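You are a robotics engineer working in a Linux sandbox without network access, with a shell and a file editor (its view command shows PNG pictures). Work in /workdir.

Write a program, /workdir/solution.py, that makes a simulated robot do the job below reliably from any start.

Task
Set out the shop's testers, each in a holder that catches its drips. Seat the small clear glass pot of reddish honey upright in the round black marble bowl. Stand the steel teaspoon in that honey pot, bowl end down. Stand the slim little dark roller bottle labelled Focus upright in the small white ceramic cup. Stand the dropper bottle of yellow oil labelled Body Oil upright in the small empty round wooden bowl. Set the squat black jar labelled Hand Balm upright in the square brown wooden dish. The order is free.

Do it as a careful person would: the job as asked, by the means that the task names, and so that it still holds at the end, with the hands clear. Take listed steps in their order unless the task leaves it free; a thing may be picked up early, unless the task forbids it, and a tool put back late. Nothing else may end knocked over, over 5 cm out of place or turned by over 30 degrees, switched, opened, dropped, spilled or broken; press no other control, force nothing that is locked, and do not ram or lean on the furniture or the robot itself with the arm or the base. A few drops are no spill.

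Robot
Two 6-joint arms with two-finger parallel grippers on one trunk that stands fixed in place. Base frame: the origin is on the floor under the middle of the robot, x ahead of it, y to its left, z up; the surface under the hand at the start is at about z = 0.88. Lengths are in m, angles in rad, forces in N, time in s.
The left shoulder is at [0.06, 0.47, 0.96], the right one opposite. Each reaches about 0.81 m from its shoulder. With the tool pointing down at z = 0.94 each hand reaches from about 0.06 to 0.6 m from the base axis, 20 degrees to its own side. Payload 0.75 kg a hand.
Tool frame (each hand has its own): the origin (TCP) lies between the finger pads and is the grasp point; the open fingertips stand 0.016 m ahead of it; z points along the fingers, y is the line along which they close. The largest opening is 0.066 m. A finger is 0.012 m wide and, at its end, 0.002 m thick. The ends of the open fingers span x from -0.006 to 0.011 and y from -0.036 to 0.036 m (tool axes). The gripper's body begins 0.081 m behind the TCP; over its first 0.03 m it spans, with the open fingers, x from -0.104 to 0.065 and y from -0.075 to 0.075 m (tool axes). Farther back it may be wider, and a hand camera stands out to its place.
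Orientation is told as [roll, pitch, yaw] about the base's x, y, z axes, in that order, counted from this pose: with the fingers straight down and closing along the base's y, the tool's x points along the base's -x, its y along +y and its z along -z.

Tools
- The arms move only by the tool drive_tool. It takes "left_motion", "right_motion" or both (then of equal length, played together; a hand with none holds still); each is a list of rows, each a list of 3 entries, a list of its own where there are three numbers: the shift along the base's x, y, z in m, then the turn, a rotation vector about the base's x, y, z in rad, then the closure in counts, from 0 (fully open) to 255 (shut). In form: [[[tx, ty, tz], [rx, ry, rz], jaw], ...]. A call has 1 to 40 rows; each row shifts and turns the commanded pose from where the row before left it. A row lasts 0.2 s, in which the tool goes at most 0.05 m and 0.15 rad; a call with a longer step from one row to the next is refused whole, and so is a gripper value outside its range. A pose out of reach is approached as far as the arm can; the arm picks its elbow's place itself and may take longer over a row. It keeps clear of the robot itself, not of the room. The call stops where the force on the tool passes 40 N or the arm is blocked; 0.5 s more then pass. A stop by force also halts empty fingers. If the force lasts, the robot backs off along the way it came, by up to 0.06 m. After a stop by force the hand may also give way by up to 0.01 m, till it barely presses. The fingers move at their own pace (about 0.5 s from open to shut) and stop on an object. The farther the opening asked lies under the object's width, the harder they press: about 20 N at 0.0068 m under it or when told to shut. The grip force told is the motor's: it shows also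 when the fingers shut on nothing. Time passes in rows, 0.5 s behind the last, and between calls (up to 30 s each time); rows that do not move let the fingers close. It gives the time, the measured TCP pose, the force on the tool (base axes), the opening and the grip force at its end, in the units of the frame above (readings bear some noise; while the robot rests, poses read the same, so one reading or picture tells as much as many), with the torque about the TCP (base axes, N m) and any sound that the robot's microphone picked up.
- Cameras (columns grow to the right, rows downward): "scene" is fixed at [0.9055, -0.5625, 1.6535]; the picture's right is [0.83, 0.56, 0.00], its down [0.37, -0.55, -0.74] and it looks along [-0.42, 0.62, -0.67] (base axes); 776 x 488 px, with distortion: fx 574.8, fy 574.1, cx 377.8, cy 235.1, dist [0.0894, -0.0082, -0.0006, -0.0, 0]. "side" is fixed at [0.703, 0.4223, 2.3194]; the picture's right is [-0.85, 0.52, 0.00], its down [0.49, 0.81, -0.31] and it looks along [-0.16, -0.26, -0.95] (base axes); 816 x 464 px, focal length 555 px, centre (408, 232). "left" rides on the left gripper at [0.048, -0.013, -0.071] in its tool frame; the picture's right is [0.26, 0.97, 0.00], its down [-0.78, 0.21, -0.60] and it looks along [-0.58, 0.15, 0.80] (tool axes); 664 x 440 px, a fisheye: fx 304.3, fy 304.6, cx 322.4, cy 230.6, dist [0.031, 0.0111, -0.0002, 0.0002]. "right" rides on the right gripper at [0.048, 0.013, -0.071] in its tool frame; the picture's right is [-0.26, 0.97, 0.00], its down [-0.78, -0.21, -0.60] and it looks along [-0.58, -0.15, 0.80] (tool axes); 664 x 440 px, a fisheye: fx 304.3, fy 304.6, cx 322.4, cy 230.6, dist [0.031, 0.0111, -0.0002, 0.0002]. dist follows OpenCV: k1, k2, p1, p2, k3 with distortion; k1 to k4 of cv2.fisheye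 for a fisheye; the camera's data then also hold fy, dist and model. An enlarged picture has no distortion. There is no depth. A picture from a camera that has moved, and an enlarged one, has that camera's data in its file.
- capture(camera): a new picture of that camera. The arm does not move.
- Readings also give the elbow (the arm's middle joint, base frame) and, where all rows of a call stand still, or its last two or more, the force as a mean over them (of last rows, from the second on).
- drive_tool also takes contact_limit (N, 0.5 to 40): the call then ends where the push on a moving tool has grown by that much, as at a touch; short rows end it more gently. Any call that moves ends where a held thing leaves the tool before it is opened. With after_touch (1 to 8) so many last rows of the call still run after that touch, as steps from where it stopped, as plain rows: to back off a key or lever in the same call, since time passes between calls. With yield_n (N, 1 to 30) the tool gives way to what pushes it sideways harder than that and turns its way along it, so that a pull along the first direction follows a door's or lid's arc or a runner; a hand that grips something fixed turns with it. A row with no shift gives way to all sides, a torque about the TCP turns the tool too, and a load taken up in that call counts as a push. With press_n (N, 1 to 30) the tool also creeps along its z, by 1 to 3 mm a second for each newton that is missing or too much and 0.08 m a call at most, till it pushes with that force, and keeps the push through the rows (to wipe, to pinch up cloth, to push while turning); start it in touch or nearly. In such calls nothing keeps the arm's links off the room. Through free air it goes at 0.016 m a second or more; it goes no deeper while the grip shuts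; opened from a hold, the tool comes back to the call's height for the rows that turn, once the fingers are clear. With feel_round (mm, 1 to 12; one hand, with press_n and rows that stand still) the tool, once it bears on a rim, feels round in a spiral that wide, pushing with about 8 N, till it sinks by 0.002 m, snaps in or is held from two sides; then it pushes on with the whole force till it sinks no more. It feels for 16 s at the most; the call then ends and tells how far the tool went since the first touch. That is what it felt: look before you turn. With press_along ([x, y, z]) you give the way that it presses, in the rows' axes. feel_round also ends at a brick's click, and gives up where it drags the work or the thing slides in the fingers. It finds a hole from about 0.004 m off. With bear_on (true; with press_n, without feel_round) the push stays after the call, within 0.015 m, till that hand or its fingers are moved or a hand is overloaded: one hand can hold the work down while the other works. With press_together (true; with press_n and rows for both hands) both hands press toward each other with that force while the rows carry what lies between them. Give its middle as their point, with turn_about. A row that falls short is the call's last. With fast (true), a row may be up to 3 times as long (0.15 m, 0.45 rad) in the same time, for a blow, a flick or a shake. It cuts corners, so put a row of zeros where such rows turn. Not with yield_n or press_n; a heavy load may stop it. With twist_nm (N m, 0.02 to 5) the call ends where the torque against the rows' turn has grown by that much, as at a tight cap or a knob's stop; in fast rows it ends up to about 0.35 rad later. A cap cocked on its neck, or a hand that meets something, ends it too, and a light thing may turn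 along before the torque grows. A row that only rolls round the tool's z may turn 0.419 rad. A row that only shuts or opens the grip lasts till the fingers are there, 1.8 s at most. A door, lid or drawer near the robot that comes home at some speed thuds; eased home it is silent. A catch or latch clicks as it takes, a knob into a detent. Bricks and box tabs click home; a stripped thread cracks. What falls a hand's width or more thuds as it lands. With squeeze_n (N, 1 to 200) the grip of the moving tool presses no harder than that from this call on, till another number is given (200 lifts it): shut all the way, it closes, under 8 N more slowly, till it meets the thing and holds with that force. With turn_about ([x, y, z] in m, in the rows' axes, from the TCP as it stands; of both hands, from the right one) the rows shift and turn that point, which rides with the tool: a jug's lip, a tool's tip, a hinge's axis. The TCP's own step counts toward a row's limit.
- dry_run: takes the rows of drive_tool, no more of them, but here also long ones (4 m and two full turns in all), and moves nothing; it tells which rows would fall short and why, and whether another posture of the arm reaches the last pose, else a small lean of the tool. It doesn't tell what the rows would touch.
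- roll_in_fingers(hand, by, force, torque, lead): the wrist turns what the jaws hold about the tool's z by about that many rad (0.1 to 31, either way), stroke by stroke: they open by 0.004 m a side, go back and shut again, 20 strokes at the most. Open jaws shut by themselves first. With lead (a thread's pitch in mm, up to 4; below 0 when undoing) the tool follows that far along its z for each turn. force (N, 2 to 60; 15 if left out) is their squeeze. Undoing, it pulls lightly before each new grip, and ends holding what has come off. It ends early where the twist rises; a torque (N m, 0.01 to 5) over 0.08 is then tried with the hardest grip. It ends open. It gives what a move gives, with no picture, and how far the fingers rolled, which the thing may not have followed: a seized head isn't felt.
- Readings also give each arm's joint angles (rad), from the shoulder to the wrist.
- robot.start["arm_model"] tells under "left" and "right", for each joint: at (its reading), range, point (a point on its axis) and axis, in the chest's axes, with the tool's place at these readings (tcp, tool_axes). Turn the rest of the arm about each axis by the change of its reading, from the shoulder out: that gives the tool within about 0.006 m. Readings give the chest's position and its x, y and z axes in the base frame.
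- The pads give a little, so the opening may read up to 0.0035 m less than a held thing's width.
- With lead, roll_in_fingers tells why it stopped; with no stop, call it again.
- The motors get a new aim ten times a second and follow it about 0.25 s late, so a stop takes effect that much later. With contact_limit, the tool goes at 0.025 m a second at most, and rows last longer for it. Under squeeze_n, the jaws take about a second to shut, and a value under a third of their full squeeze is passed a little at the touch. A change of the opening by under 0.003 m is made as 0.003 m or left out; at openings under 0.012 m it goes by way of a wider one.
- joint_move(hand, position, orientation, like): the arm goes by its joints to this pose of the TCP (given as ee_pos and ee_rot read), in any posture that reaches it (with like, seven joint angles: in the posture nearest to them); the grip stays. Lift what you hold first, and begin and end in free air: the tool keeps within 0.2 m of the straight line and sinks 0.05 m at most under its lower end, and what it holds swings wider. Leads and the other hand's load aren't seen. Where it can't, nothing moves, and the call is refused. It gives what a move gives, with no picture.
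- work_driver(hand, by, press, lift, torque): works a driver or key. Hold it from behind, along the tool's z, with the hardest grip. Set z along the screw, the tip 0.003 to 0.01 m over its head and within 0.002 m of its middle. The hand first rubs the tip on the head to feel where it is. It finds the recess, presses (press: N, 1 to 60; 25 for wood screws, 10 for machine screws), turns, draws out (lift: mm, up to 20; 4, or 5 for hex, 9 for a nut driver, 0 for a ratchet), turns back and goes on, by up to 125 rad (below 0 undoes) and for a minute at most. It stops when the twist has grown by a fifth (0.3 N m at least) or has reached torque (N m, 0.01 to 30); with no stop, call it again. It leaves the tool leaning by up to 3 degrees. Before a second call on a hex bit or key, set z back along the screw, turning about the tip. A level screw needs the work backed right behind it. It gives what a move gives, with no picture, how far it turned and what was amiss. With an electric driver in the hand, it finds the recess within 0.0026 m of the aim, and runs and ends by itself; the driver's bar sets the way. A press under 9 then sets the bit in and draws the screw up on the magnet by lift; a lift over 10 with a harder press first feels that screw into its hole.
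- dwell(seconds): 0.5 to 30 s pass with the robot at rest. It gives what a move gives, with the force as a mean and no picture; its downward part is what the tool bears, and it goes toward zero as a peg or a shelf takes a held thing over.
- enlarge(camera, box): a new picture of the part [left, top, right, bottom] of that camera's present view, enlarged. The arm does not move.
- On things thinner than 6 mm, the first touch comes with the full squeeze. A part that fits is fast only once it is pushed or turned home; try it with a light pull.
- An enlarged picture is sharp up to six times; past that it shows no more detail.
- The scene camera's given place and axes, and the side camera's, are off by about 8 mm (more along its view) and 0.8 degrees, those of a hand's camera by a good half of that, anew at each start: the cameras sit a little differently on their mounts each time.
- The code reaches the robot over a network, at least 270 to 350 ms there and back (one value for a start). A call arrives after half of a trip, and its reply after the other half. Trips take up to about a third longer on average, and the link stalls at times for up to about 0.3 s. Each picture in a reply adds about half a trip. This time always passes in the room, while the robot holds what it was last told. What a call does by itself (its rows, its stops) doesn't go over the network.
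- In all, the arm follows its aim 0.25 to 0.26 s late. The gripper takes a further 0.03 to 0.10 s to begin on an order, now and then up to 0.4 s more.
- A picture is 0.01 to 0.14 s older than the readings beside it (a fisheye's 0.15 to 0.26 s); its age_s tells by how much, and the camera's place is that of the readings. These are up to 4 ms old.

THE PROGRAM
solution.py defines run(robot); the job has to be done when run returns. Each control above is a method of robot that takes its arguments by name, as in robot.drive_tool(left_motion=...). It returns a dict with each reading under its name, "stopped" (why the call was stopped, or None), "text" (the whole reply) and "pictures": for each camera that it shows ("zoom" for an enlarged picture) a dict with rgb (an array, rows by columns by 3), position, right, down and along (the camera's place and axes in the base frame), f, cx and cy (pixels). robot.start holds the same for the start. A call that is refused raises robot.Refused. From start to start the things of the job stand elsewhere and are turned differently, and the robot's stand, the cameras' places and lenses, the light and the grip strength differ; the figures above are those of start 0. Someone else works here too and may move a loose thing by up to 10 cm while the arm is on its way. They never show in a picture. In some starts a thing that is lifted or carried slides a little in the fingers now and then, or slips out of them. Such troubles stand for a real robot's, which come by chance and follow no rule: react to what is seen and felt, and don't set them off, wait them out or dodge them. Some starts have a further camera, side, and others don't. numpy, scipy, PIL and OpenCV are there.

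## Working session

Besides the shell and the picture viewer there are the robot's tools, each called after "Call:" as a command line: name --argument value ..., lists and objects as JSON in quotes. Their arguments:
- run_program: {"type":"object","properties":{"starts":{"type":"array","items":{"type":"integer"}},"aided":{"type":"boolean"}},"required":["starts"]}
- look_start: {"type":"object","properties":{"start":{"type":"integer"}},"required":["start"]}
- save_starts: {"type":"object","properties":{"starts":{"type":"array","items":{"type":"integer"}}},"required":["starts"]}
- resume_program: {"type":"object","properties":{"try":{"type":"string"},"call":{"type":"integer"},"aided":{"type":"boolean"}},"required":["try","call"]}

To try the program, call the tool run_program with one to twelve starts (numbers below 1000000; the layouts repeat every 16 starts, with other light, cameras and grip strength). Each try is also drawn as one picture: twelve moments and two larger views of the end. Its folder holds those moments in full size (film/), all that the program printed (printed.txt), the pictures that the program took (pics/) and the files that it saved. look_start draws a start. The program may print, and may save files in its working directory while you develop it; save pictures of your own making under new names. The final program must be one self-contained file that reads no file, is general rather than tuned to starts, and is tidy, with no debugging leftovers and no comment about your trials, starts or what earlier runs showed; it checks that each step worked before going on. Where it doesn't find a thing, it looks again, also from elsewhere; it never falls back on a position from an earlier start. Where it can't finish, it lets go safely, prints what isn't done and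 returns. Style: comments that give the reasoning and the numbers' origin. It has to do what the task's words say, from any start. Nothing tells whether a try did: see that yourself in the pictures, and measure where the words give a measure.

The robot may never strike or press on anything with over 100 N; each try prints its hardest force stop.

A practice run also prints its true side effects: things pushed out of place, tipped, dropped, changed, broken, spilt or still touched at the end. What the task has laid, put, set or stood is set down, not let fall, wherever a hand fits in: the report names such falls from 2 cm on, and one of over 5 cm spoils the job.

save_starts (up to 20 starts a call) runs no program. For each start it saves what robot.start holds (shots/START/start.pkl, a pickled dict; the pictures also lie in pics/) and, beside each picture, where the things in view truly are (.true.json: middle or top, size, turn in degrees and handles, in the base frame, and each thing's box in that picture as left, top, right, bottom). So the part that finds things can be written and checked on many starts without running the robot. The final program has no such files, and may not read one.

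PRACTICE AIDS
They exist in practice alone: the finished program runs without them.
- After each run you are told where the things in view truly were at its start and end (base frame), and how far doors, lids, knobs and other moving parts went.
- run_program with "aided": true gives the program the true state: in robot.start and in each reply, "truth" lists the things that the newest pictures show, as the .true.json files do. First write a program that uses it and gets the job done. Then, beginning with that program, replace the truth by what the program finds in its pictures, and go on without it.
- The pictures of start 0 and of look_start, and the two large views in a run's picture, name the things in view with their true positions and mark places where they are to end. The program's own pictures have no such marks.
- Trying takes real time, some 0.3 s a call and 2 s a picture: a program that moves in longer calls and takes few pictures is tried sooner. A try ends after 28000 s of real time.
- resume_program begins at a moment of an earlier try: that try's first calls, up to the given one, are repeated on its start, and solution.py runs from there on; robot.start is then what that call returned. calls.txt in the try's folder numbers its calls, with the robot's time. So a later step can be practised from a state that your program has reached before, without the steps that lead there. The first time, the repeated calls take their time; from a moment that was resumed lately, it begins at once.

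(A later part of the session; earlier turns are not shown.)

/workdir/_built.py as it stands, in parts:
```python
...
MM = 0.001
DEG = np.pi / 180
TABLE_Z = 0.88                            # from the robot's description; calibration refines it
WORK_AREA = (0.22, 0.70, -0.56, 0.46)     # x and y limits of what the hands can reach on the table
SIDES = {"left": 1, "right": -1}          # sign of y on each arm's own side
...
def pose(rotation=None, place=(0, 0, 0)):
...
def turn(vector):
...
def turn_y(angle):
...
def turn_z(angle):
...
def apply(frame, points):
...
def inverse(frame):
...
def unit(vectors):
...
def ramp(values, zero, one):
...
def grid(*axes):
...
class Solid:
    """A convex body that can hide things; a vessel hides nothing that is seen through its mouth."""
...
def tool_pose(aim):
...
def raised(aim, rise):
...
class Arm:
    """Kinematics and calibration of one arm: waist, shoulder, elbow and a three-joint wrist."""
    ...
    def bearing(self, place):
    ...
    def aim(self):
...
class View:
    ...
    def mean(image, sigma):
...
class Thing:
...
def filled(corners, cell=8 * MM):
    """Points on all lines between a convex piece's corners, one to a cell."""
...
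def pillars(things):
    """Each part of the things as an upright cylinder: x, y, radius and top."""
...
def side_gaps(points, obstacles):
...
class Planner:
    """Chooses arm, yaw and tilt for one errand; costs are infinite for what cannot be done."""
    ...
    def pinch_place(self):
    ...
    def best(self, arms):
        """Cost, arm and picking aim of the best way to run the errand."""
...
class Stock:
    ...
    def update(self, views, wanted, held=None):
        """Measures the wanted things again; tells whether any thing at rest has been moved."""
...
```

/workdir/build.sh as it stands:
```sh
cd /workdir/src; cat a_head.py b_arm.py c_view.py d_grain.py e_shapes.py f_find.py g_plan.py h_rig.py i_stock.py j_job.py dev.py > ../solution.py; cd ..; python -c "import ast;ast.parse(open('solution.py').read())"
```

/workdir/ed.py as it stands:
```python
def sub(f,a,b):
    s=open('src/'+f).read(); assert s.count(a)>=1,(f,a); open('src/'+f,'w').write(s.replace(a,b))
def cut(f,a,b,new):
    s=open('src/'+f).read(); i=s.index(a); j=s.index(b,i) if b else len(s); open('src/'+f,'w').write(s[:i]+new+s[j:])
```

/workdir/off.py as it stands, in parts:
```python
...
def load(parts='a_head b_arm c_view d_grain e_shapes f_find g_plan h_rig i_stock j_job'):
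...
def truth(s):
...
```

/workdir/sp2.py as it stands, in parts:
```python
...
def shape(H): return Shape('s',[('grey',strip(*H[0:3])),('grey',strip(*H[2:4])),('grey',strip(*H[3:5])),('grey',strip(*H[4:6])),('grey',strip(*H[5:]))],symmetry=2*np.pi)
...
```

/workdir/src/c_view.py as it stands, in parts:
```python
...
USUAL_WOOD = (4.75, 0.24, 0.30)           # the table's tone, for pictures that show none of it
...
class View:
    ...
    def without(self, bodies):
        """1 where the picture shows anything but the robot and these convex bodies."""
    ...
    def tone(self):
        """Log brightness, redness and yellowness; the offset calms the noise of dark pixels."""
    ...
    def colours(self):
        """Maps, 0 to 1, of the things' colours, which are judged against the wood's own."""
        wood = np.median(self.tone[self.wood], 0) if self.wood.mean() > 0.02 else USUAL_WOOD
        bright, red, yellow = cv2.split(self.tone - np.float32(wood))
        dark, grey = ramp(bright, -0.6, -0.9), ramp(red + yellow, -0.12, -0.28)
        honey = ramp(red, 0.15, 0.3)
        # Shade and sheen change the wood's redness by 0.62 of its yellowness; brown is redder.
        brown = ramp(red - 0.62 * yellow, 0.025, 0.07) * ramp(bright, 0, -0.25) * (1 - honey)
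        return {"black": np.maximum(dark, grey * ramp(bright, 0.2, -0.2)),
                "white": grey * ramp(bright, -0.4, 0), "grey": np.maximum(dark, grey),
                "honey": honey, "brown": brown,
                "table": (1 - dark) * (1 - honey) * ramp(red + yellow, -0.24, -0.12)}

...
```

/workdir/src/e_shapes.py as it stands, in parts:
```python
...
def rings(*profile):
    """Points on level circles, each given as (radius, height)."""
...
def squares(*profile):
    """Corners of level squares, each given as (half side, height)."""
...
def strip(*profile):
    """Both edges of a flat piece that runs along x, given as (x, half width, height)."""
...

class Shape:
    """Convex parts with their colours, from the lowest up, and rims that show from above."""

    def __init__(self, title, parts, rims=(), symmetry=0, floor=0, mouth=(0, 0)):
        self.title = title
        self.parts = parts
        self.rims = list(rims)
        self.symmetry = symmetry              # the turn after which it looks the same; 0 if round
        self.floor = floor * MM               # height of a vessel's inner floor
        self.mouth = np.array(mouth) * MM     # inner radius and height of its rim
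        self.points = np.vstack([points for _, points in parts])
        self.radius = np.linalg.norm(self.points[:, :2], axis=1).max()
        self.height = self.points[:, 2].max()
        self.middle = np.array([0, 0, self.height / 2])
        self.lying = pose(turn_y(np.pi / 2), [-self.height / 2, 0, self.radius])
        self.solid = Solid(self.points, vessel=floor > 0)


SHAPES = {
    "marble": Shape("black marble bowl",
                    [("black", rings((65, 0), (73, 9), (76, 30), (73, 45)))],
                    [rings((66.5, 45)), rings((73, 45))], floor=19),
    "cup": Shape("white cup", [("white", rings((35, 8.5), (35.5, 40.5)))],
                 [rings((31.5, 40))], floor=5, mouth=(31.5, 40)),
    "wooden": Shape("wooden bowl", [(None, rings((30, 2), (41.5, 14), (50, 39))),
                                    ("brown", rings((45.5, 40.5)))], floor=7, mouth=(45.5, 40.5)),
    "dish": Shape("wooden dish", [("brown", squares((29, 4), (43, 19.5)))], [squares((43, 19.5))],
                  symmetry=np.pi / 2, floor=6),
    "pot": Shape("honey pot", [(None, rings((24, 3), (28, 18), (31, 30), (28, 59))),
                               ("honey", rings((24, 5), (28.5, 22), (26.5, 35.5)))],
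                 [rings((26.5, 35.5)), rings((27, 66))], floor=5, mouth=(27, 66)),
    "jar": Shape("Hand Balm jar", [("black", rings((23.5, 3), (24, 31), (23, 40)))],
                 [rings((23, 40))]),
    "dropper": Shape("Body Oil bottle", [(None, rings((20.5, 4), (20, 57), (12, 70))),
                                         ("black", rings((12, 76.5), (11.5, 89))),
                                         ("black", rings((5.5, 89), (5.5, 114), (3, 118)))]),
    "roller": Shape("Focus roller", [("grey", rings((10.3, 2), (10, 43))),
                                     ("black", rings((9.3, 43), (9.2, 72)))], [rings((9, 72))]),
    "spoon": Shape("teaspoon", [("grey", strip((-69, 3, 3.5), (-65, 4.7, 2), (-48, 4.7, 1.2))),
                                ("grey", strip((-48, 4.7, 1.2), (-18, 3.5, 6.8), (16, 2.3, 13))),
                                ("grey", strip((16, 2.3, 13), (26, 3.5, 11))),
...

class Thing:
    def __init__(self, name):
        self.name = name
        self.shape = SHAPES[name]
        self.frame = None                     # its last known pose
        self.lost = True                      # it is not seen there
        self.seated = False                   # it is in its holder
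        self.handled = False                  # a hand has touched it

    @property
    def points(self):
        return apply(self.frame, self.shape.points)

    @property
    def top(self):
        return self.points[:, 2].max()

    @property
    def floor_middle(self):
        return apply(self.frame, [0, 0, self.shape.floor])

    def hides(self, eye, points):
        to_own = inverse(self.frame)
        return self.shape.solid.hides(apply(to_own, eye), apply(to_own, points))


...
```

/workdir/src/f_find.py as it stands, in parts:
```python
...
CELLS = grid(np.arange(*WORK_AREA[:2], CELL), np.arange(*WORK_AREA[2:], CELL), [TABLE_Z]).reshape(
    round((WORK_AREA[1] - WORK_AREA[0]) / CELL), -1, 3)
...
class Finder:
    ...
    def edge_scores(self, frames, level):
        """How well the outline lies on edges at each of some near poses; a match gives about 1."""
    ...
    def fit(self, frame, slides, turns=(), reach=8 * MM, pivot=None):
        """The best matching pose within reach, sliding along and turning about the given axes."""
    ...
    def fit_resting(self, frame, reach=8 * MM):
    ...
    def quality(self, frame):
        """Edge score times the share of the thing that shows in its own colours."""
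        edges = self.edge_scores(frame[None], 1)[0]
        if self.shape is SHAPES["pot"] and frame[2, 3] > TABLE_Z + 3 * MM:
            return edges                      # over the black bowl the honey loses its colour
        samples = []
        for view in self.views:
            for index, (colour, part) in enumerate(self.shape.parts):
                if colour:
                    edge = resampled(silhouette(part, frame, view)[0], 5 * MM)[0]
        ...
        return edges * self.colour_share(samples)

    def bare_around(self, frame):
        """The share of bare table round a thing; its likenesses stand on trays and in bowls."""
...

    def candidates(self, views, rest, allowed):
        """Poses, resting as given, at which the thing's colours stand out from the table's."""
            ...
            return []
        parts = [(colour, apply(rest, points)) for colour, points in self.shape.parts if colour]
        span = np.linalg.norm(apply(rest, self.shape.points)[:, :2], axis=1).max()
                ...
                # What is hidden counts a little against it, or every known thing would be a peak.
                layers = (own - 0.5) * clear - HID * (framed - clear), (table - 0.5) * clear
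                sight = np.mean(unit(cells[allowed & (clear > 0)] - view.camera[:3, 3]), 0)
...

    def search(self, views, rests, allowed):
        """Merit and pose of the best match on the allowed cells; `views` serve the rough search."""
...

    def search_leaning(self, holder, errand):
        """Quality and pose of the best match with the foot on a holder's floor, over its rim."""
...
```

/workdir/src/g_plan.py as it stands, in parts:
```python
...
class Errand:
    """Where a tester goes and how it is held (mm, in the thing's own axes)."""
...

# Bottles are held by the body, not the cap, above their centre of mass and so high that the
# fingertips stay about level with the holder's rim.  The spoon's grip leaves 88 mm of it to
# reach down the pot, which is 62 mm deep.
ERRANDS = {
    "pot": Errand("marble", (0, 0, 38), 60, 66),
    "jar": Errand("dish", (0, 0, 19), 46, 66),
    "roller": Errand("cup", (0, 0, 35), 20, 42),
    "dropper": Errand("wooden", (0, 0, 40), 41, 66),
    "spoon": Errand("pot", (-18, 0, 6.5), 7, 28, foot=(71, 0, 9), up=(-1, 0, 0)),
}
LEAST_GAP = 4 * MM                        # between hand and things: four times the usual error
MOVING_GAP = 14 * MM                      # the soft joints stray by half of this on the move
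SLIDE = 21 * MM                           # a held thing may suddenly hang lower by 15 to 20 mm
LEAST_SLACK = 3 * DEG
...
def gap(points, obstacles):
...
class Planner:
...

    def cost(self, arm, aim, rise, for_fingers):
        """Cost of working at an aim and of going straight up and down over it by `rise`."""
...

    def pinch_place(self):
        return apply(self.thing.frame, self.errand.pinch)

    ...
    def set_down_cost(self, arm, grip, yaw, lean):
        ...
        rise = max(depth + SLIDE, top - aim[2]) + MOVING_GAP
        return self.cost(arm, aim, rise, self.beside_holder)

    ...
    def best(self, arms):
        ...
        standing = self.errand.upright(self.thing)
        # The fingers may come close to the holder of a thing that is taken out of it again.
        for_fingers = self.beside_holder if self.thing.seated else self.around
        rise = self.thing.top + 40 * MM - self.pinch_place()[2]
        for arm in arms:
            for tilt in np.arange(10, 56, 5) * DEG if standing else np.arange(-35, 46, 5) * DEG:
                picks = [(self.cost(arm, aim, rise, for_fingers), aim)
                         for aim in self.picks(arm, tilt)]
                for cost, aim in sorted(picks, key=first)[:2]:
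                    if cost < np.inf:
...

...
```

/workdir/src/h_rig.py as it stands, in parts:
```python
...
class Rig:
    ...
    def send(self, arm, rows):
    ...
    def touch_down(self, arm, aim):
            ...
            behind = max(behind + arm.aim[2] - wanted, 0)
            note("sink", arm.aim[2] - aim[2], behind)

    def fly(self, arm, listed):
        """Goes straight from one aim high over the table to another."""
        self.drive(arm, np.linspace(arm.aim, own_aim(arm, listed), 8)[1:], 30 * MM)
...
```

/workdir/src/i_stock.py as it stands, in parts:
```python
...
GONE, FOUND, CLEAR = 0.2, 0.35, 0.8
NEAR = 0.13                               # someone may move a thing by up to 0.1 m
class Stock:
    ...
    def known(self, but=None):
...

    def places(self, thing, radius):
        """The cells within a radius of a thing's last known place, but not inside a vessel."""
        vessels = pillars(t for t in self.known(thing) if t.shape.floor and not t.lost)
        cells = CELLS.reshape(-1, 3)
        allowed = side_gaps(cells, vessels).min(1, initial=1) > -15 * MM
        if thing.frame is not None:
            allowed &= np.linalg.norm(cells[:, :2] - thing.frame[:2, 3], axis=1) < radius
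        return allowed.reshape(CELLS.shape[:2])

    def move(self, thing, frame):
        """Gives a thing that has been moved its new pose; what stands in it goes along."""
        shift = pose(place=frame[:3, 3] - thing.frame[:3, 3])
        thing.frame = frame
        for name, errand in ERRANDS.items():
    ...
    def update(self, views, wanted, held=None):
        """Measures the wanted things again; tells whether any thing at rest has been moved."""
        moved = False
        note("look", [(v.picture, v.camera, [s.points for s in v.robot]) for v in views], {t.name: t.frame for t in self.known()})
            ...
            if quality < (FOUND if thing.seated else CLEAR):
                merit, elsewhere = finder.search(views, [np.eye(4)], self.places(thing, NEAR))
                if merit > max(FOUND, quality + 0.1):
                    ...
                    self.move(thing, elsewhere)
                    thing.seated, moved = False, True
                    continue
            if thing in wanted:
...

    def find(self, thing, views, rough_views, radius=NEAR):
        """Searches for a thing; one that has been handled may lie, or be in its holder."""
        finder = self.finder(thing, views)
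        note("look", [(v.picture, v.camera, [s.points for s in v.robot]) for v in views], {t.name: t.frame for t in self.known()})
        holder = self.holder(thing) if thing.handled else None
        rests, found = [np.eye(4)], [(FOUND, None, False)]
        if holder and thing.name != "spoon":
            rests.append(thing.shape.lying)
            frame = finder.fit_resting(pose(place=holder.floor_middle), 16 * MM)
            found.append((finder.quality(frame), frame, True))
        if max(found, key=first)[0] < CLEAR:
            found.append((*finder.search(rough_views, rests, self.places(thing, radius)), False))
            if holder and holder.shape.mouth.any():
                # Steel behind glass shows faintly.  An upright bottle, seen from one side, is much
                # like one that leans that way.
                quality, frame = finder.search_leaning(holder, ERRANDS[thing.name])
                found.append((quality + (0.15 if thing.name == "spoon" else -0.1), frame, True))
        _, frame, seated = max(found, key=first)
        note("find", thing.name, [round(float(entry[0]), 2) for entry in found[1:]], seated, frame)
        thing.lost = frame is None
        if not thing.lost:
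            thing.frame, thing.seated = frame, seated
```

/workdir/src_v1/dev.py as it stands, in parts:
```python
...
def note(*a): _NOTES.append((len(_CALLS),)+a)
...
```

View /workdir/v/sh.png

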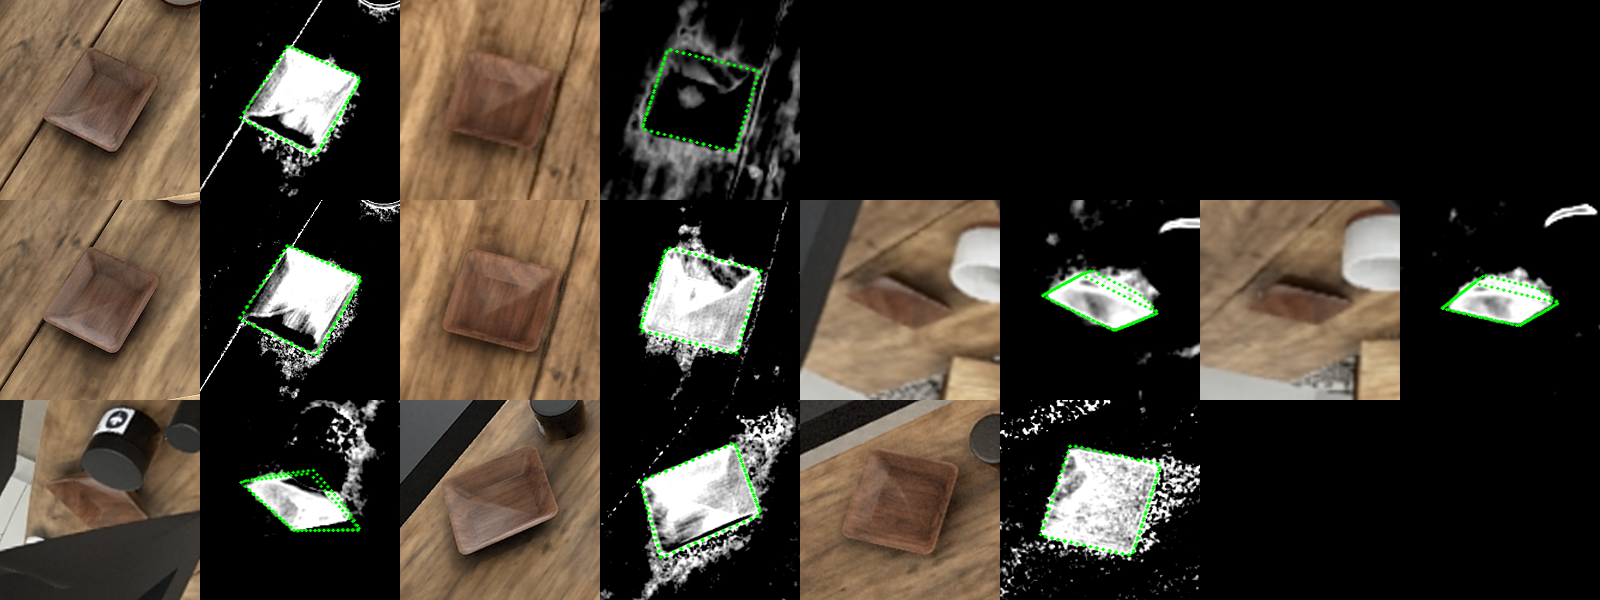

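```bash
cd /workdir && python - <<'E'
from ed import *
# wood tone from the table only
sub('c_view.py','''        wood = np.median(self.tone[self.wood], 0) if self.wood.mean() > 0.02 else USUAL_WOOD
''','''        table = grid(np.linspace(*WORK_AREA[:2], 9), np.linspace(*WORK_AREA[2:], 9), [TABLE_Z])
        bare = self.wood & (self.without([table]) < self.without([]))     # the floor is beige too
        wood = np.median(self.tone[bare], 0) if bare.mean() > 0.02 else USUAL_WOOD
''')
sub('f_find.py','HID * (framed','0.2 * (framed')
E
python t28.py
```

```text
008_start12 44 (487, 776, 3) 0.98 0.8 dish [[-0.62, -0.48, -0.23], [0.03, 0.08, 0.13], [-0.11, -0.08, -0.05]] wood [4.62 0.23 0.28]
008_start12 44 (464, 816, 3) 0.75 0.63 dish [[-0.74, -0.52, -0.26], [0.26, 0.34, 0.37], [0.12, 0.16, 0.19]] wood [4.61 0.12 0.14]
008_start12 36 (487, 776, 3) 1.11 0.82 dish [[-0.52, -0.39, -0.13], [0.01, 0.05, 0.12], [-0.15, -0.12, -0.09]] wood [4.56 0.24 0.31]
008_start12 36 (464, 816, 3) 0.89 0.75 dish [[-0.8, -0.54, -0.3], [0.06, 0.15, 0.18], [-0.11, -0.07, -0.04]] wood [4.69 0.3  0.37]
008_start12 36 (440, 664, 3) 0.8 0.68 dish [[-0.62, -0.52, -0.45], [0.1, 0.17, 0.21], [-0.11, -0.04, 0.0]] wood [4.69 0.23 0.31]
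008_start12 36 (440, 664, 3) 0.8 0.71 dish [[-0.55, -0.45, -0.37], [0.07, 0.16, 0.2], [-0.13, -0.05, -0.0]] wood [4.52 0.25 0.33]
008_start12 36 (440, 664, 3) 0.62 0.48 dish [[-0.85, -0.72, -0.42], [-0.15, 0.15, 0.21], [-0.26, -0.04, -0.0]] wood [4.72 0.23 0.3 ]
008_start12 36 (440, 664, 3) 0.62 0.27 dish [[-1.02, -0.91, -0.48], [-0.24, -0.23, 0.02], [-0.32, -0.31, -0.14]] wood [4.63 0.26 0.34]
008_start14 44 (440, 664, 3) 0.54 0.4 dish [[-0.54, -0.39, -0.27], [0.07, 0.13, 0.18], [-0.14, -0.08, -0.04]] wood [4.58 0.25 0.36]
008_start14 44 (487, 776, 3) 1.13 0.95 dish [[-0.77, -0.54, -0.26], [0.01, 0.12, 0.18], [-0.16, -0.04, -0.01]] wood [4.8  0.21 0.28]
008_start14 44 (464, 816, 3) 0.77 0.66 dish [[-0.77, -0.61, -0.47], [0.12, 0.16, 0.19], [-0.08, -0.05, -0.02]] wood [4.67 0.27 0.34]
```

```bash
cd /workdir && python - <<'E'
from ed import *
# shapes: rests
cut('e_shapes.py','class Shape:','class Thing:','''class Shape:
    """Convex parts with their colours, from the lowest up, and rims that show from above."""

    def __init__(self, title, parts, rims=(), symmetry=0, floor=0, mouth=(0, 0), fallen=None):
        self.title = title
        self.parts = parts
        self.rims = list(rims)
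        self.symmetry = symmetry              # the turn after which it looks the same; 0 if round
        self.floor = floor * MM               # height of a vessel's inner floor
        self.mouth = np.array(mouth) * MM     # inner radius and height of its rim
        self.points = np.vstack([points for _, points in parts])
        self.radius = np.linalg.norm(self.points[:, :2], axis=1).max()
        self.height = self.points[:, 2].max()
        self.middle = np.array([0, 0, self.height / 2])
        self.solid = Solid(self.points, vessel=floor > 0)
        self.rests = [np.eye(4)]              # how it lies on the table: as laid out, or fallen
        if fallen is not None:
            place = np.r_[(fallen @ self.middle)[:2], (self.points @ fallen[2]).min()]
            self.rests.append(pose(fallen, -place))


ON_ITS_SIDE = turn_y(np.pi / 2)
OVERTURNED = turn_y(3 * DEG) @ np.diag([1, -1, -1])   # the spoon then rests on its neck and tip
SHAPES = {
    "marble": Shape("black marble bowl",
                    [("black", rings((65, 0), (73, 9), (76, 30), (73, 45)))],
                    [rings((66.5, 45)), rings((73, 45))], floor=19, mouth=(66.5, 45)),
    "cup": Shape("white cup", [("white", rings((35, 8.5), (35.5, 40.5)))],
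                 [rings((31.5, 40))], floor=5, mouth=(31.5, 40)),
    "wooden": Shape("wooden bowl", [(None, rings((30, 2), (41.5, 14), (50, 39))),
                                    ("brown", rings((45.5, 40.5)))], floor=7, mouth=(45.5, 40.5)),
    "dish": Shape("wooden dish", [("brown", squares((29, 4), (43, 19.5)))], [squares((43, 19.5))],
                  symmetry=np.pi / 2, floor=6, mouth=(38, 19.5)),
    "pot": Shape("honey pot", [(None, rings((24, 3), (28, 18), (31, 30), (28, 59))),
                               ("honey", rings((24, 5), (28.5, 22), (26.5, 35.5)))],
                 [rings((26.5, 35.5)), rings((27, 66))], floor=5, mouth=(27, 66),
                 fallen=ON_ITS_SIDE),
    "jar": Shape("Hand Balm jar", [("black", rings((23.5, 3), (24, 31), (23, 40)))],
                 [rings((23, 40))], fallen=ON_ITS_SIDE),
    "dropper": Shape("Body Oil bottle", [(None, rings((20.5, 4), (20, 57), (12, 70))),
                                         ("black", rings((12, 76.5), (11.5, 89))),
                                         ("black", rings((5.5, 89), (5.5, 114), (3, 118)))],
                     fallen=ON_ITS_SIDE),
    "roller": Shape("Focus roller", [("grey", rings((10.3, 2), (10, 43))),
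                                     ("black", rings((9.3, 43), (9.2, 72)))], [rings((9, 72))],
                    fallen=ON_ITS_SIDE),
    "spoon": Shape("teaspoon", [("grey", strip((-69, 3, 3.5), (-65, 4.7, 2), (-48, 4.7, 1.2))),
                                ("grey", strip((-48, 4.7, 1.2), (-18, 3.5, 6.8), (16, 2.3, 13))),
                                ("grey", strip((16, 2.3, 13), (26, 3.5, 11))),
                                ("grey", strip((26, 3.5, 11), (33, 11, 10), (44, 15, 9),
                                               (56, 13.5, 8.5), (66, 9, 9.5), (71, 3, 9.7),
                                               (60, 6, 2), (47, 6.5, 1), (34, 5, 4)))],
                   symmetry=2 * np.pi, fallen=OVERTURNED),
}


''')
sub('f_find.py','''        if self.shape is SHAPES["pot"] and frame[2, 3] > TABLE_Z + 3 * MM:
''','''        lowest = apply(frame, self.shape.points)[:, 2].min()
        if self.shape is SHAPES["pot"] and lowest > TABLE_Z + 6 * MM:
''')
cut('f_find.py','    def candidates(','        parts = [(colour','''    def candidates(self, views, rest, allows):
        """Poses, resting as given, at which the thing's colours stand out from the table's."""
        allowed = allows(CELLS.reshape(-1, 3)).reshape(CELLS.shape[:2])
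        if not allowed.any():
            return []
''')
cut('f_find.py','    def search(self','    def search_leaning','''    def search(self, views, rests, allows):
        """Merit and pose of the best match at an allowed place; `views` serve the rough search."""
        found = [(0, None)]
        for rest in rests:
            for rough in self.candidates(views, rest, allows):
                frame = self.fit_resting(rough, 12 * MM)
                if allows(apply(frame, [self.shape.middle]))[0]:
                    merit = self.quality(frame) * (0.4 + 0.6 * self.bare_around(frame))
                    found.append((merit, frame))
        note("search", self.shape.title, [(round(float(m), 2), f[:2, 3].round(3)) for m, f in found[1:]])
        return max(found, key=first)

''')
cut('i_stock.py','    def places(','    def move(','''    def places(self, thing, radius):
        """A test for places within a radius of a thing's last one, but not deep inside a vessel."""
        vessels = pillars(t for t in self.known(thing) if t.shape.floor and not t.lost)

        def allows(points):
            free = side_gaps(points, vessels).min(1, initial=1) > -15 * MM
            if thing.frame is None:
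                return free
            return free & (np.linalg.norm(points[:, :2] - thing.frame[:2, 3], axis=1) < radius)

        return allows

''')
sub('i_stock.py','''tells whether any thing at rest has been moved."""
        moved = False''','''returns those at rest that have been moved."""
        moved = []''')
sub('i_stock.py','''finder.search(views, [np.eye(4)], self.places(thing, NEAR))''','''finder.search(views, thing.shape.rests, self.places(thing, NEAR))''')
sub('i_stock.py','''                    thing.seated, moved = False, True
''','''                    thing.seated = False
                    moved.append(thing)
''')
E
python - <<'E'
import sys; sys.path.insert(0,'/workdir')
import os; os.chdir('/workdir')
from off import *
S=load()
for n,s in S.SHAPES.items():
    for r in s.rests[1:]: print(n,(r[:3,3]*1e3).round(1),S.apply(r,s.middle).round(4))
E
```

```text
pot [-29.5  -0.   31. ] [0.    0.    0.031]
jar [-20.  -0.  24.] [0.    0.    0.024]
dropper [-59.   -0.   20.5] [0.     0.     0.0205]
roller [-36.   -0.   10.3] [0.     0.     0.0103]
spoon [ 0.3 -0.  13.8] [0.     0.     0.0073]
```

```bash
cd /workdir && python - <<'E'
from ed import *
cut('f_find.py','    def search_leaning',None,'''    def search_toppled(self, holder, errand):
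        """Quality and pose of the best match that lies in a holder or leans on its rim."""
        radius, height = holder.shape.mouth
        half, upright = errand.width / 2, turn(np.cross(errand.up, Z) * np.pi / 2)
        if np.ptp(self.shape.points @ errand.up) < 2 * radius:
            rests = [pose(place=holder.shape.floor * Z) @ self.shape.rests[1]]
        else:
            rests = []
            for lean, facing in grid(np.arange(25, 61, 5), [0, 180] if self.shape.symmetry else [0]) * DEG:
                foot_z = holder.shape.floor + half * np.sin(lean)
                foot_x = radius - half / np.cos(lean) - (height - foot_z) * np.tan(lean)
                if foot_x > -1.5 * radius:
                    rests.append(pose(turn_y(lean) @ turn_z(facing) @ upright, [foot_x, 0, foot_z])
                                 @ pose(place=-errand.foot))
        rough = [holder.frame @ pose(turn_z(azimuth)) @ rest
                 for rest in rests for azimuth in np.arange(0, 360, 8) * DEG]
        found = []
        for frame in sorted(rough, key=lambda frame: self.edge_scores(frame[None], 0)[0])[-6:]:
            axis = frame[:3, :3] @ errand.up
            hinge = unit(np.cross(Z, axis))
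            frame = self.fit(frame, [axis, np.cross(hinge, axis)], [Z, hinge], 6 * MM, errand.foot)
            found.append((self.quality(frame), frame))
        return max(found, key=first)


''')
cut('i_stock.py','    def find(',None,'''    def find(self, thing, views, rough_views, radius=NEAR):
        """Searches for a thing on the table and, if it has been handled, in its holder."""
        finder = self.finder(thing, views)
        note("look", [(v.picture, v.camera, [s.points for s in v.robot]) for v in views], {t.name: t.frame for t in self.known()})
        holder = self.holder(thing) if thing.handled else None
        found = [(FOUND, None, False)]
        if holder and thing.name != "spoon":
            frame = finder.fit_resting(pose(place=holder.floor_middle), 16 * MM)
            found.append((finder.quality(frame), frame, True))
        if max(found, key=first)[0] < CLEAR:
            rests = thing.shape.rests[:1] if thing.frame is None else thing.shape.rests
            found.append((*finder.search(rough_views, rests, self.places(thing, radius)), False))
            if holder:
                # Steel behind glass shows faintly.  An upright bottle, seen from one side, is much
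                # like one that leans that way.
                quality, frame = finder.search_toppled(holder, ERRANDS[thing.name])
                found.append((quality + (0.15 if thing.name == "spoon" else -0.1), frame, True))
        _, frame, seated = max(found, key=first)
        note("find", thing.name, [round(float(entry[0]), 2) for entry in found[1:]], seated, frame)
        thing.lost = frame is None
        if not thing.lost:
            thing.frame, thing.seated = frame, seated


''')
cut('g_plan.py','# Bottles are held','MOVING_GAP','''# Bottles are held by the body, not the cap, above their centre of mass and so high that the
# fingertips stay about level with the holder's rim.  The jaws open so little that they cannot
# wedge in the holder.  The spoon's grip leaves 89 mm of it to reach down the 61 mm deep pot.
ERRANDS = {
    "pot": Errand("marble", (0, 0, 38), 60, 66),
    "jar": Errand("dish", (0, 0, 19), 46, 58),
    "roller": Errand("cup", (0, 0, 35), 20, 36),
    "dropper": Errand("wooden", (0, 0, 40), 41, 60),
    "spoon": Errand("pot", (-18, 0, 6.5), 7, 28, foot=(71, 0, 9), up=(-1, 0, 0)),
}
LEAST_GAP = 4 * MM                        # between hand and things: four times the usual error
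''')
cut('g_plan.py','    def cost(','    def pinch_place','''    def cost(self, arm, aim, rise, in_holder):
        """Cost of working at an aim and of going straight up and down over it by `rise`."""
        slack = min(arm.slack(aim), arm.slack(raised(aim, rise)))
        if slack < LEAST_SLACK:
            return np.inf
        fingers, body = (apply(tool_pose(aim), points) for points in (self.fingers, self.body))
        room = min(gap(fingers, self.beside_holder if in_holder else self.around),
                   gap(body, self.around), body[:, 2].min() - TABLE_Z)
        radius, height = self.holder.shape.mouth
        x, y, z = apply(inverse(self.holder.frame), fingers).T
        least = min(room, np.maximum(radius - np.hypot(x, y), z - height).min() if in_holder else 1)
        if least < 0:
            return np.inf
        # Facing straight out from the shoulder, the waist stands still and the jaws keep their line.
        askew = abs(np.sin(aim[3] - arm.bearing(aim))) + abs(aim[3] - arm.bearing(aim)) / 4
        reach = np.linalg.norm(aim[:2] - arm.shoulder[:2])
        return (4 * ramp(room, 25 * MM, LEAST_GAP)**2 + 12 * ramp(least, LEAST_GAP, 0)
                + 3 * ramp(slack, 15 * DEG, LEAST_SLACK)**2 + askew + 3 * reach)

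    def picking_cost(self, arm, aim):
        return self.cost(arm, aim, self.thing.top + 40 * MM - aim[2], self.thing.seated)

''')
sub('g_plan.py','rise, self.beside_holder)','rise, in_holder=True)')
cut('g_plan.py','        # The fingers may come close','                for cost, aim in sorted','''        for arm in arms:
            for tilt in np.arange(10, 56, 5) * DEG if standing else np.arange(-45, 51, 5) * DEG:
                picks = [(self.picking_cost(arm, aim), aim) for aim in self.picks(arm, tilt)]
''')
sub('h_rig.py','''            note("sink", arm.aim[2] - aim[2], behind)
''','''            note("sink", arm.aim[2] - aim[2], behind)
        # Left pressing, the hand would sink into the holder as soon as the jaws let go.
        self.send(arm, [[[0, 0, behind], [0, 0, 0], arm.jaw]] + [[[0, 0, 0], [0, 0, 0], arm.jaw]])
''')
E
cat t12.py | head -50; cat t14.py | head -60
```

```text
from off import *
S=load(); globals().update({k:v for k,v in S.__dict__.items() if k[0]!='_'})
np.set_printoptions(precision=2,suppress=True,linewidth=160)
for s in map(int,sys.argv[1:]):
    start=pickle.load(open(f'shots/{s}/start.pkl','rb')); arms=[Arm(k,start) for k in SIDES]; T=truth(s)
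    things={n:Thing(n) for n in SHAPES}
    for n,t in things.items(): t.frame=pose(turn_z(T[n][1]),[*T[n][0],TABLE_Z])
    t0=time.time(); o=f'{s:2d}'
    for n in ERRANDS:
        P=Planner(things[n],things); c,arm,aim=P.best(arms)
        if arm is None: o+=f' | {n} NONE'
        else:
            grip=inverse(tool_pose(aim))@things[n].frame; m,yaw,lean=P.set_down(arm,grip); g=P.set_down_aim(grip,yaw,lean); way=P.carrying_route(arm,aim,g,grip)[1]
            h=way[:,2].max()
            o+=f' | {n[:3]} {c:.1f} {arm.side[0]} y{(aim[3]-arm.bearing(aim))/DEG:.0f}>{(g[3]-arm.bearing(g))/DEG:.0f} t{aim[4]/DEG:.0f}>{g[4]/DEG:.0f}'+(f' h{(h-aim[2])/MM:.0f} sl{min(map(arm.slack,way))/DEG:.0f}' if n=='spoon' else '')
        H=things[ERRANDS[n].holder]; things[n].frame=H.frame@pose(place=[0,0,H.shape.floor])
    print(o,round(time.time()-t0))
from off import *
S=load(); globals().update({k:v for k,v in S.__dict__.items() if k[0]!='_'})
np.set_printoptions(precision=2,suppress=True,linewidth=160)
rng=np.random.default_rng(int(sys.argv[1])); bad=0; n=0; t0=time.time()
while time.time()-t0<250:
    s=rng.integers(16)
    start=pickle.load(open(f'shots/{s}/start.pkl','rb')); arms=[Arm(k,start) for k in SIDES]; T=truth(s)
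    things={n:Thing(n) for n in SHAPES}
    for k,t in things.items(): t.frame=pose(turn_z(T[k][1]),[*T[k][0],TABLE_Z])
    name=rng.choice(list(ERRANDS))
    for k in ERRANDS:
        if k==name: break
        H=things[ERRANDS[k].holder]; things[k].frame=H.frame@pose(place=[0,0,H.shape.floor])
    mv=name if rng.random()<.6 or name=='spoon' else ERRANDS[name].holder
    t=things[mv]; f0=t.frame
    for _ in range(100):
        a=rng.uniform(0,2*np.pi); t.frame=pose(turn_z(rng.uniform(-.5,.5))@f0[:3,:3],f0[:3,3]+rng.uniform(.05,.1)*np.array([np.cos(a),np.sin(a),0]))
        P=apply(t.frame,t.shape.points)
        if side_gaps(P,pillars(o for o in things.values() if o is not t)).min()>.012 and P[:,0].min()>.2 and P[:,0].max()<.62: break
    c,arm,aim=Planner(things[name],things).best(arms); n+=1
    if arm is None:
        bad+=1; print(s,name,mv,f0[:2,3],t.frame[:2,3],'holder',things[ERRANDS[name].holder].frame[:2,3],'gap',side_gaps(P,pillars(o for o in things.values() if o is not t)).min().round(3))
print(bad,n)
```

```bash
cd /workdir && cat > t29.py <<'E'
from off import *
S=load(); globals().update({k:v for k,v in S.__dict__.items() if k[0]!='_'})
np.set_printoptions(precision=2,suppress=True,linewidth=160)
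rng=np.random.default_rng(int(sys.argv[1])); R={}; t0=time.time()
while time.time()-t0<float(sys.argv[2]):
    s=rng.integers(16)
    start=pickle.load(open(f'shots/{s}/start.pkl','rb')); arms=[Arm(k,start) for k in SIDES]; T=truth(s)
    things={n:Thing(n) for n in SHAPES}
    for k,t in things.items(): t.frame=pose(turn_z(T[k][1]),[*T[k][0],TABLE_Z])
    name=rng.choice(['roller','dropper','roller','dropper','spoon','pot','jar'])
    for k in ERRANDS:
        if k==name: break
        H=things[ERRANDS[k].holder]; things[k].frame=H.frame@pose(place=[0,0,H.shape.floor])
    t=things[name]; f0=t.frame; E=ERRANDS[name]; H=things[E.holder]
    mode='table' if name=='spoon' or rng.random()<.6 else 'in'
    if mode=='table':
        for _ in range(100):
            p=f0[:3,3]+rng.random()*(H.frame[:3,3]-f0[:3,3])+rng.normal(size=3)*.04; p[2]=TABLE_Z
            t.frame=pose(turn_z(rng.uniform(0,7)),p)@t.shape.rests[1]; P=filled(t.points[::3])
            if side_gaps(P,pillars(o for o in things.values() if o is not t)).min()>.001 and P[:,0].min()>.22: break
    else:
        radius,height=H.shape.mouth; half=E.width/2; lean=rng.uniform(35,52)*DEG
        fz=H.shape.floor+half*np.sin(lean); fx=radius-half/np.cos(lean)-(height-fz)*np.tan(lean)
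        rest=pose(turn_y(lean),[fx,0,fz]) if name in('roller','dropper') else pose(place=H.shape.floor*Z)@t.shape.rests[1]
        t.frame=H.frame@pose(turn_z(rng.uniform(0,7)))@rest; t.seated=True
    P=Planner(t,things); c,arm,aim=P.best(arms); R.setdefault((str(name),mode),[]).append(c)
    if arm is None:
        pk=min(P.picking_cost(a,x) for a in arms for tl in np.arange(-45,51,5)*DEG for x in P.picks(a,tl))
        print(s,name,mode,P.pinch_place(),'gap',side_gaps(filled(t.points[::3]),P.around).min().round(3),'pick',round(pk,1),flush=True)
for k,v in sorted(R.items()): v=np.array(v); print(k,len(v),'inf',np.isinf(v).sum(),np.percentile(v[np.isfinite(v)],[10,50,90]) if np.isfinite(v).any() else '')
E
(python t12.py 0 1 2 3 4 5 6 7 8 9 10 11 12 13 14 15 > t12.out &) ; python t29.py 1 300; cat t12.out
```

```text
14 dropper table [0.4  0.19 0.9 ] gap 0.001 pick inf
1 roller in [ 0.57 -0.07  0.92] gap -0.035 pick inf
7 pot in [0.5  0.06 0.93] gap -0.074 pick 2.6
14 pot table [0.34 0.   0.91] gap 0.011 pick 2.5
12 roller in [ 0.58 -0.13  0.92] gap -0.033 pick 14.9
10 roller in [ 0.48 -0.1   0.92] gap -0.034 pick 14.9
14 roller table [ 0.33 -0.15  0.89] gap 0.004 pick 1.8
8 roller in [ 0.49 -0.07  0.92] gap -0.035 pick 9.0
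1 jar table [ 0.46 -0.11  0.9 ] gap 0.023 pick 3.3
11 roller table [ 0.42 -0.17  0.89] gap 0.009 pick inf
9 roller table [ 0.41 -0.05  0.89] gap 0.007 pick inf
11 pot in [ 0.56 -0.05  0.93] gap -0.074 pick inf
1 roller table [ 0.46 -0.08  0.89] gap 0.036 pick 2.8
3 roller table [ 0.37 -0.22  0.89] gap 0.022 pick 2.5
13 jar in [ 0.46 -0.28  0.91] gap -0.058 pick 1.4
1 roller table [ 0.47 -0.12  0.89] gap 0.022 pick 2.5
12 spoon table [0.45 0.01 0.89] gap 0.001 pick 14.6
5 dropper table [0.34 0.18 0.9 ] gap 0.003 pick 12.0
14 pot table [ 0.38 -0.02  0.91] gap 0.003 pick 5.5
1 roller in [ 0.58 -0.05  0.92] gap -0.035 pick 9.2
14 jar in [ 0.32 -0.33  0.91] gap -0.059 pick 0.9
0 roller in [ 0.5  -0.08  0.92] gap -0.034 pick inf
0 jar table [ 0.32 -0.13  0.9 ] gap 0.031 pick 1.3
12 roller in [ 0.58 -0.12  0.92] gap -0.034 pick 7.2
12 roller in [ 0.58 -0.13  0.92] gap -0.033 pick 13.9
14 dropper table [0.4  0.17 0.9 ] gap 0.005 pick 4.4
6 roller table [ 0.33 -0.1   0.89] gap 0.05 pick 2.2
6 roller table [ 0.44 -0.25  0.89] gap 0.029 pick 2.6
3 dropper table [0.34 0.18 0.9 ] gap 0.016 pick inf
13 roller table [ 0.46 -0.12  0.89] gap 0.001 pick inf
4 pot in [0.52 0.06 0.93] gap -0.074 pick 3.5
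14 roller table [ 0.35 -0.07  0.89] gap 0.009 pick 2.5
9 roller table [ 0.29 -0.08  0.89] gap 0.045 pick 2.5
11 roller table [ 0.39 -0.19  0.89] gap 0.012 pick 2.2
13 roller table [ 0.58 -0.16  0.89] gap 0.011 pick inf
12 roller table [ 0.44 -0.14  0.89] gap 0.054 pick 1.7
15 roller table [ 0.42 -0.2   0.89] gap 0.008 pick inf
9 roller table [ 0.38 -0.04  0.89] gap 0.016 pick 6.2
4 dropper table [0.43 0.16 0.9 ] gap 0.014 pick inf
12 pot table [0.46 0.15 0.91] gap 0.007 pick 5.0
12 roller table [ 0.51 -0.07  0.89] gap 0.014 pick 3.4
5 pot in [0.5  0.04 0.93] gap -0.074 pick 2.4
2 roller table [ 0.32 -0.18  0.89] gap 0.057 pick 1.6
12 pot in [0.54 0.03 0.93] gap -0.074 pick 3.3
12 roller table [ 0.57 -0.07  0.89] gap 0.011 pick inf
6 roller table [ 0.4  -0.11  0.89] gap 0.005 pick 6.1
7 roller table [ 0.4  -0.13  0.89] gap 0.019 pick 3.2
7 roller in [ 0.48 -0.11  0.92] gap -0.034 pick inf
11 roller table [ 0.39 -0.17  0.89] gap 0.017 pick 2.7
4 dropper table [0.37 0.14 0.9 ] gap 0.022 pick 5.3
15 dropper table [0.46 0.02 0.9 ] gap 0.026 pick 2.7
6 roller table [ 0.46 -0.2   0.89] gap 0.003 pick inf
6 roller table [ 0.48 -0.19  0.89] gap 0.003 pick inf
0 roller table [ 0.35 -0.15  0.89] gap 0.026 pick 1.4
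2 dropper table [0.38 0.26 0.9 ] gap 0.006 pick 11.8
8 pot in [0.51 0.05 0.93] gap -0.074 pick 4.0
1 roller table [0.48 0.03 0.89] gap 0.051 pick 2.4
11 roller table [ 0.41 -0.22  0.89] gap 0.01 pick 2.0
14 roller table [ 0.46 -0.14  0.89] gap 0.002 pick 18.1
6 pot in [0.52 0.01 0.93] gap -0.074 pick 4.4
11 pot table [0.46 0.02 0.91] gap 0.008 pick inf
11 pot in [ 0.56 -0.05  0.93] gap -0.074 pick inf
12 roller table [ 0.45 -0.17  0.89] gap 0.046 pick 1.5
11 pot in [ 0.55 -0.04  0.93] gap -0.074 pick 4.3
2 roller table [ 0.33 -0.14  0.89] gap 0.035 pick 2.6
11 roller table [ 0.4  -0.23  0.89] gap 0.021 pick 1.5
11 roller table [ 0.38 -0.24  0.89] gap 0.043 pick 1.4
11 pot table [0.39 0.03 0.91] gap 0.002 pick inf
1 roller in [ 0.56 -0.05  0.92] gap -0.035 pick inf
11 pot in [ 0.55 -0.06  0.93] gap -0.074 pick inf
0 roller table [ 0.44 -0.07  0.89] gap 0.005 pick 3.1
0 spoon table [ 0.41 -0.01  0.89] gap 0.009 pick inf
3 roller table [ 0.39 -0.16  0.89] gap 0.006 pick 4.4
1 roller in [ 0.57 -0.07  0.92] gap -0.033 pick inf
10 roller table [ 0.39 -0.05  0.89] gap 0.014 pick 2.4
6 pot in [0.52 0.   0.93] gap -0.074 pick 2.5
14 roller table [ 0.35 -0.1   0.89] gap 0.032 pick 4.5
8 roller in [ 0.47 -0.07  0.92] gap -0.034 pick 19.4
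10 roller table [ 0.42 -0.08  0.89] gap 0.007 pick inf
14 pot in [0.5  0.01 0.93] gap -0.074 pick 2.1
12 roller table [ 0.43 -0.08  0.89] gap 0.048 pick 2.0
8 roller table [ 0.36 -0.01  0.89] gap 0.02 pick 2.3
4 pot in [0.52 0.05 0.93] gap -0.074 pick 2.1
14 spoon table [0.42 0.06 0.89] gap 0.006 pick inf
2 roller in [ 0.47 -0.16  0.92] gap -0.033 pick 11.6
12 pot in [0.54 0.03 0.93] gap -0.074 pick 2.4
15 spoon table [ 0.49 -0.17  0.89] gap 0.003 pick inf
6 pot table [0.35 0.02 0.91] gap 0.008 pick 3.4
4 pot table [ 0.42 -0.03  0.91] gap 0.014 pick 3.6
12 roller in [ 0.58 -0.14  0.92] gap -0.034 pick inf
14 pot table [0.38 0.01 0.91] gap 0.011 pick 2.6
8 spoon table [0.62 0.02 0.89] gap 0.004 pick inf
12 roller table [ 0.46 -0.18  0.89] gap 0.046 pick 2.2
6 roller table [ 0.39 -0.17  0.89] gap 0.005 pick inf
1 pot table [0.51 0.12 0.91] gap 0.003 pick 2.7
9 pot table [0.33 0.1  0.91] gap 0.02 pick 2.1
12 roller in [ 0.57 -0.14  0.92] gap -0.032 pick inf
0 roller table [ 0.44 -0.09  0.89] gap 0.014 pick 5.9
6 pot table [ 0.42 -0.04  0.91] gap 0.002 pick inf
11 roller table [ 0.39 -0.19  0.89] gap 0.013 pick 1.5
12 pot table [0.4  0.02 0.91] gap 0.045 pick 2.9
5 spoon table [ 0.4  -0.    0.89] gap 0.021 pick inf
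7 roller in [ 0.49 -0.12  0.92] gap -0.033 pick 14.1
5 pot in [0.5  0.04 0.93] gap -0.074 pick 2.4
12 jar in [ 0.56 -0.29  0.91] gap -0.059 pick 2.5
11 dropper table [0.45 0.13 0.9 ] gap 0.015 pick inf
12 pot table [0.43 0.04 0.91] gap 0.005 pick 3.0
14 roller table [ 0.36 -0.12  0.89] gap 0.008 pick inf
8 pot in [0.51 0.05 0.93] gap -0.074 pick 3.0
10 roller table [ 0.41 -0.1   0.89] gap 0.012 pick inf
13 dropper table [0.47 0.19 0.9 ] gap 0.009 pick inf
6 roller table [ 0.34 -0.1   0.89] gap 0.052 pick 2.0
14 roller table [ 0.38 -0.06  0.89] gap 0.015 pick 2.5
7 roller table [ 0.4  -0.17  0.89] gap 0.011 pick 2.2
1 roller in [ 0.57 -0.07  0.92] gap -0.035 pick 15.1
10 roller table [ 0.4  -0.05  0.89] gap 0.019 pick 5.3
0 roller in [ 0.49 -0.08  0.92] gap -0.034 pick 11.1
12 roller table [ 0.61 -0.07  0.89] gap 0.011 pick inf
5 pot in [0.5  0.05 0.93] gap -0.074 pick 2.9
9 pot table [0.31 0.12 0.91] gap 0.01 pick 1.9
10 roller table [ 0.42 -0.08  0.89] gap 0.013 pick inf
14 pot in [0.5  0.01 0.93] gap -0.074 pick 3.2
1 roller in [ 0.56 -0.07  0.92] gap -0.033 pick 8.0
14 pot table [ 0.37 -0.08  0.91] gap 0.02 pick 4.7
13 roller table [ 0.41 -0.09  0.89] gap 0.039 pick 3.5
7 dropper table [0.32 0.24 0.9 ] gap 0.02 pick 4.1
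13 roller in [ 0.5  -0.13  0.92] gap -0.034 pick 8.3
5 roller table [ 0.37 -0.13  0.89] gap 0.03 pick 2.0
0 pot in [0.49 0.04 0.93] gap -0.074 pick 2.4
6 pot in [0.52 0.   0.93] gap -0.074 pick 2.1
5 pot table [0.38 0.02 0.91] gap 0.005 pick 4.8
9 pot table [0.38 0.13 0.91] gap 0.005 pick inf
2 roller table [ 0.38 -0.18  0.89] gap 0.016 pick 2.0
8 dropper table [0.37 0.16 0.9 ] gap 0.014 pick 5.0
10 pot table [0.34 0.09 0.91] gap 0.035 pick 1.9
4 roller table [ 0.34 -0.17  0.89] gap 0.005 pick 2.0
6 pot in [0.52 0.02 0.93] gap -0.074 pick 3.0
7 roller table [ 0.37 -0.1   0.89] gap 0.032 pick 2.7
12 pot in [0.55 0.03 0.93] gap -0.074 pick 2.9
1 roller table [ 0.42 -0.1   0.89] gap 0.007 pick 2.8
1 roller in [ 0.59 -0.06  0.92] gap -0.033 pick inf
15 roller table [ 0.37 -0.25  0.89] gap 0.027 pick 1.8
0 roller table [ 0.46 -0.09  0.89] gap 0.003 pick inf
15 spoon table [ 0.47 -0.11  0.89] gap 0.014 pick inf
9 roller table [ 0.42 -0.04  0.89] gap 0.003 pick inf
('dropper', 'in') 77 inf 0 [4.2  4.97 5.64]
('dropper', 'table') 89 inf 12 [ 5.77  6.85 10.7 ]
('jar', 'in') 36 inf 3 [ 5.    5.47 10.56]
('jar', 'table') 41 inf 2 [ 4.32  6.27 16.87]
('pot', 'in') 38 inf 22 [6.14 6.74 8.36]
('pot', 'table') 43 inf 18 [ 6.52  9.89 16.03]
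('roller', 'in') 69 inf 21 [ 6.35 10.08 15.32]
('roller', 'table') 111 inf 60 [ 7.08 11.19 17.83]
('spoon', 'table') 99 inf 7 [ 7.38  7.85 10.32]
 0 | pot 4.9 l y30>0 t30>30 | jar 3.3 r y0>0 t30>30 | rol 4.4 r y0>0 t30>30 | dro 3.7 l y0>0 t30>30 | spo 8.3 r y-143>15 t-20>60 h201 sl3 4
 1 | pot 5.7 l y30>0 t40>40 | jar 5.3 r y40>-0 t25>25 | rol 5.9 r y0>0 t40>40 | dro 4.0 l y0>0 t30>30 | spo 7.8 l y149>0 t-20>53 h198 sl5 3
 2 | pot 5.1 r y0>0 t35>35 | jar 2.9 r y0>0 t30>30 | rol 4.7 r y30>0 t30>30 | dro 3.8 l y0>0 t30>30 | spo 7.8 r y-60>-0 t-15>51 h194 sl10 3
 3 | pot 5.4 r y0>0 t35>35 | jar 3.1 r y0>-0 t30>30 | rol 4.4 r y20>0 t30>30 | dro 3.9 l y0>0 t30>30 | spo 7.9 r y-71>-14 t-10>56 h194 sl11 4
 4 | pot 5.7 l y50>0 t30>30 | jar 3.2 r y0>0 t30>30 | rol 3.9 r y0>-0 t30>30 | dro 4.2 l y-10>0 t30>30 | spo 7.6 r y8>15 t-5>68 h198 sl11 4
 5 | pot 5.9 l y90>0 t30>30 | jar 3.2 r y0>0 t30>30 | rol 4.0 r y0>0 t30>30 | dro 3.6 l y0>-0 t30>30 | spo 7.7 l y-16>-29 t5>71 h194 sl12 4
 6 | pot 5.5 r y0>0 t40>40 | jar 3.0 r y0>-0 t30>30 | rol 3.9 r y0>0 t30>30 | dro 3.7 l y0>0 t30>30 | spo 7.6 l y152>0 t-20>53 h198 sl12 4
 7 | pot 5.8 l y70>0 t30>30 | jar 3.3 r y0>0 t30>30 | rol 4.0 r y0>0 t30>30 | dro 3.6 l y0>0 t30>30 | spo 8.1 r y-162>15 t-15>65 h201 sl11 4
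 8 | pot 5.5 l y20>0 t30>30 | jar 3.5 r y0>0 t30>30 | rol 4.3 r y0>0 t30>30 | dro 3.7 l y0>0 t30>30 | spo 7.6 l y-29>29 t5>71 h194 sl17 4
 9 | pot 5.6 l y70>0 t30>30 | jar 3.1 r y0>-0 t30>30 | rol 4.2 r y0>0 t30>30 | dro 3.7 l y0>0 t30>30 | spo 7.7 l y-116>0 t-20>46 h194 sl12 5
10 | pot 5.6 l y60>0 t30>30 | jar 3.4 r y0>-0 t30>30 | rol 4.7 r y-20>-0 t30>30 | dro 3.6 l y0>-0 t30>30 | spo 7.5 r y6>165 t15>-58 h198 sl9 4
11 | pot 5.2 r y0>0 t40>40 | jar 3.2 r y0>0 t30>30 | rol 3.9 r y0>0 t30>30 | dro 4.1 l y0>0 t30>30 | spo 7.9 r y125>0 t-20>53 h198 sl2 4
12 | pot 6.3 l y60>0 t40>40 | jar 3.6 r y0>0 t30>30 | rol 4.8 r y0>0 t30>30 | dro 3.9 l y0>0 t30>30 | spo 7.9 l y-7>-165 t25>-55 h201 sl5 4
13 | pot 5.2 r y0>0 t40>40 | jar 3.3 r y0>0 t30>30 | rol 4.9 r y0>0 t30>30 | dro 3.7 l y0>0 t30>30 | spo 6.9 r y27>0 t-20>53 h198 sl12 4
14 | pot 5.3 l y0>0 t35>35 | jar 3.7 r y40>0 t30>30 | rol 4.2 r y0>-0 t30>30 | dro 3.8 l y0>-0 t30>30 | spo 7.0 r y17>-14 t-10>56 h194 sl13 4
15 | pot 5.1 r y0>0 t35>35 | jar 3.0 r y0>-0 t30>30 | rol 4.4 r y20>0 t30>30 | dro 4.3 l y0>0 t30>30 | spo 7.4 r y-34>-14 t-10>56 h194 sl13 3
```

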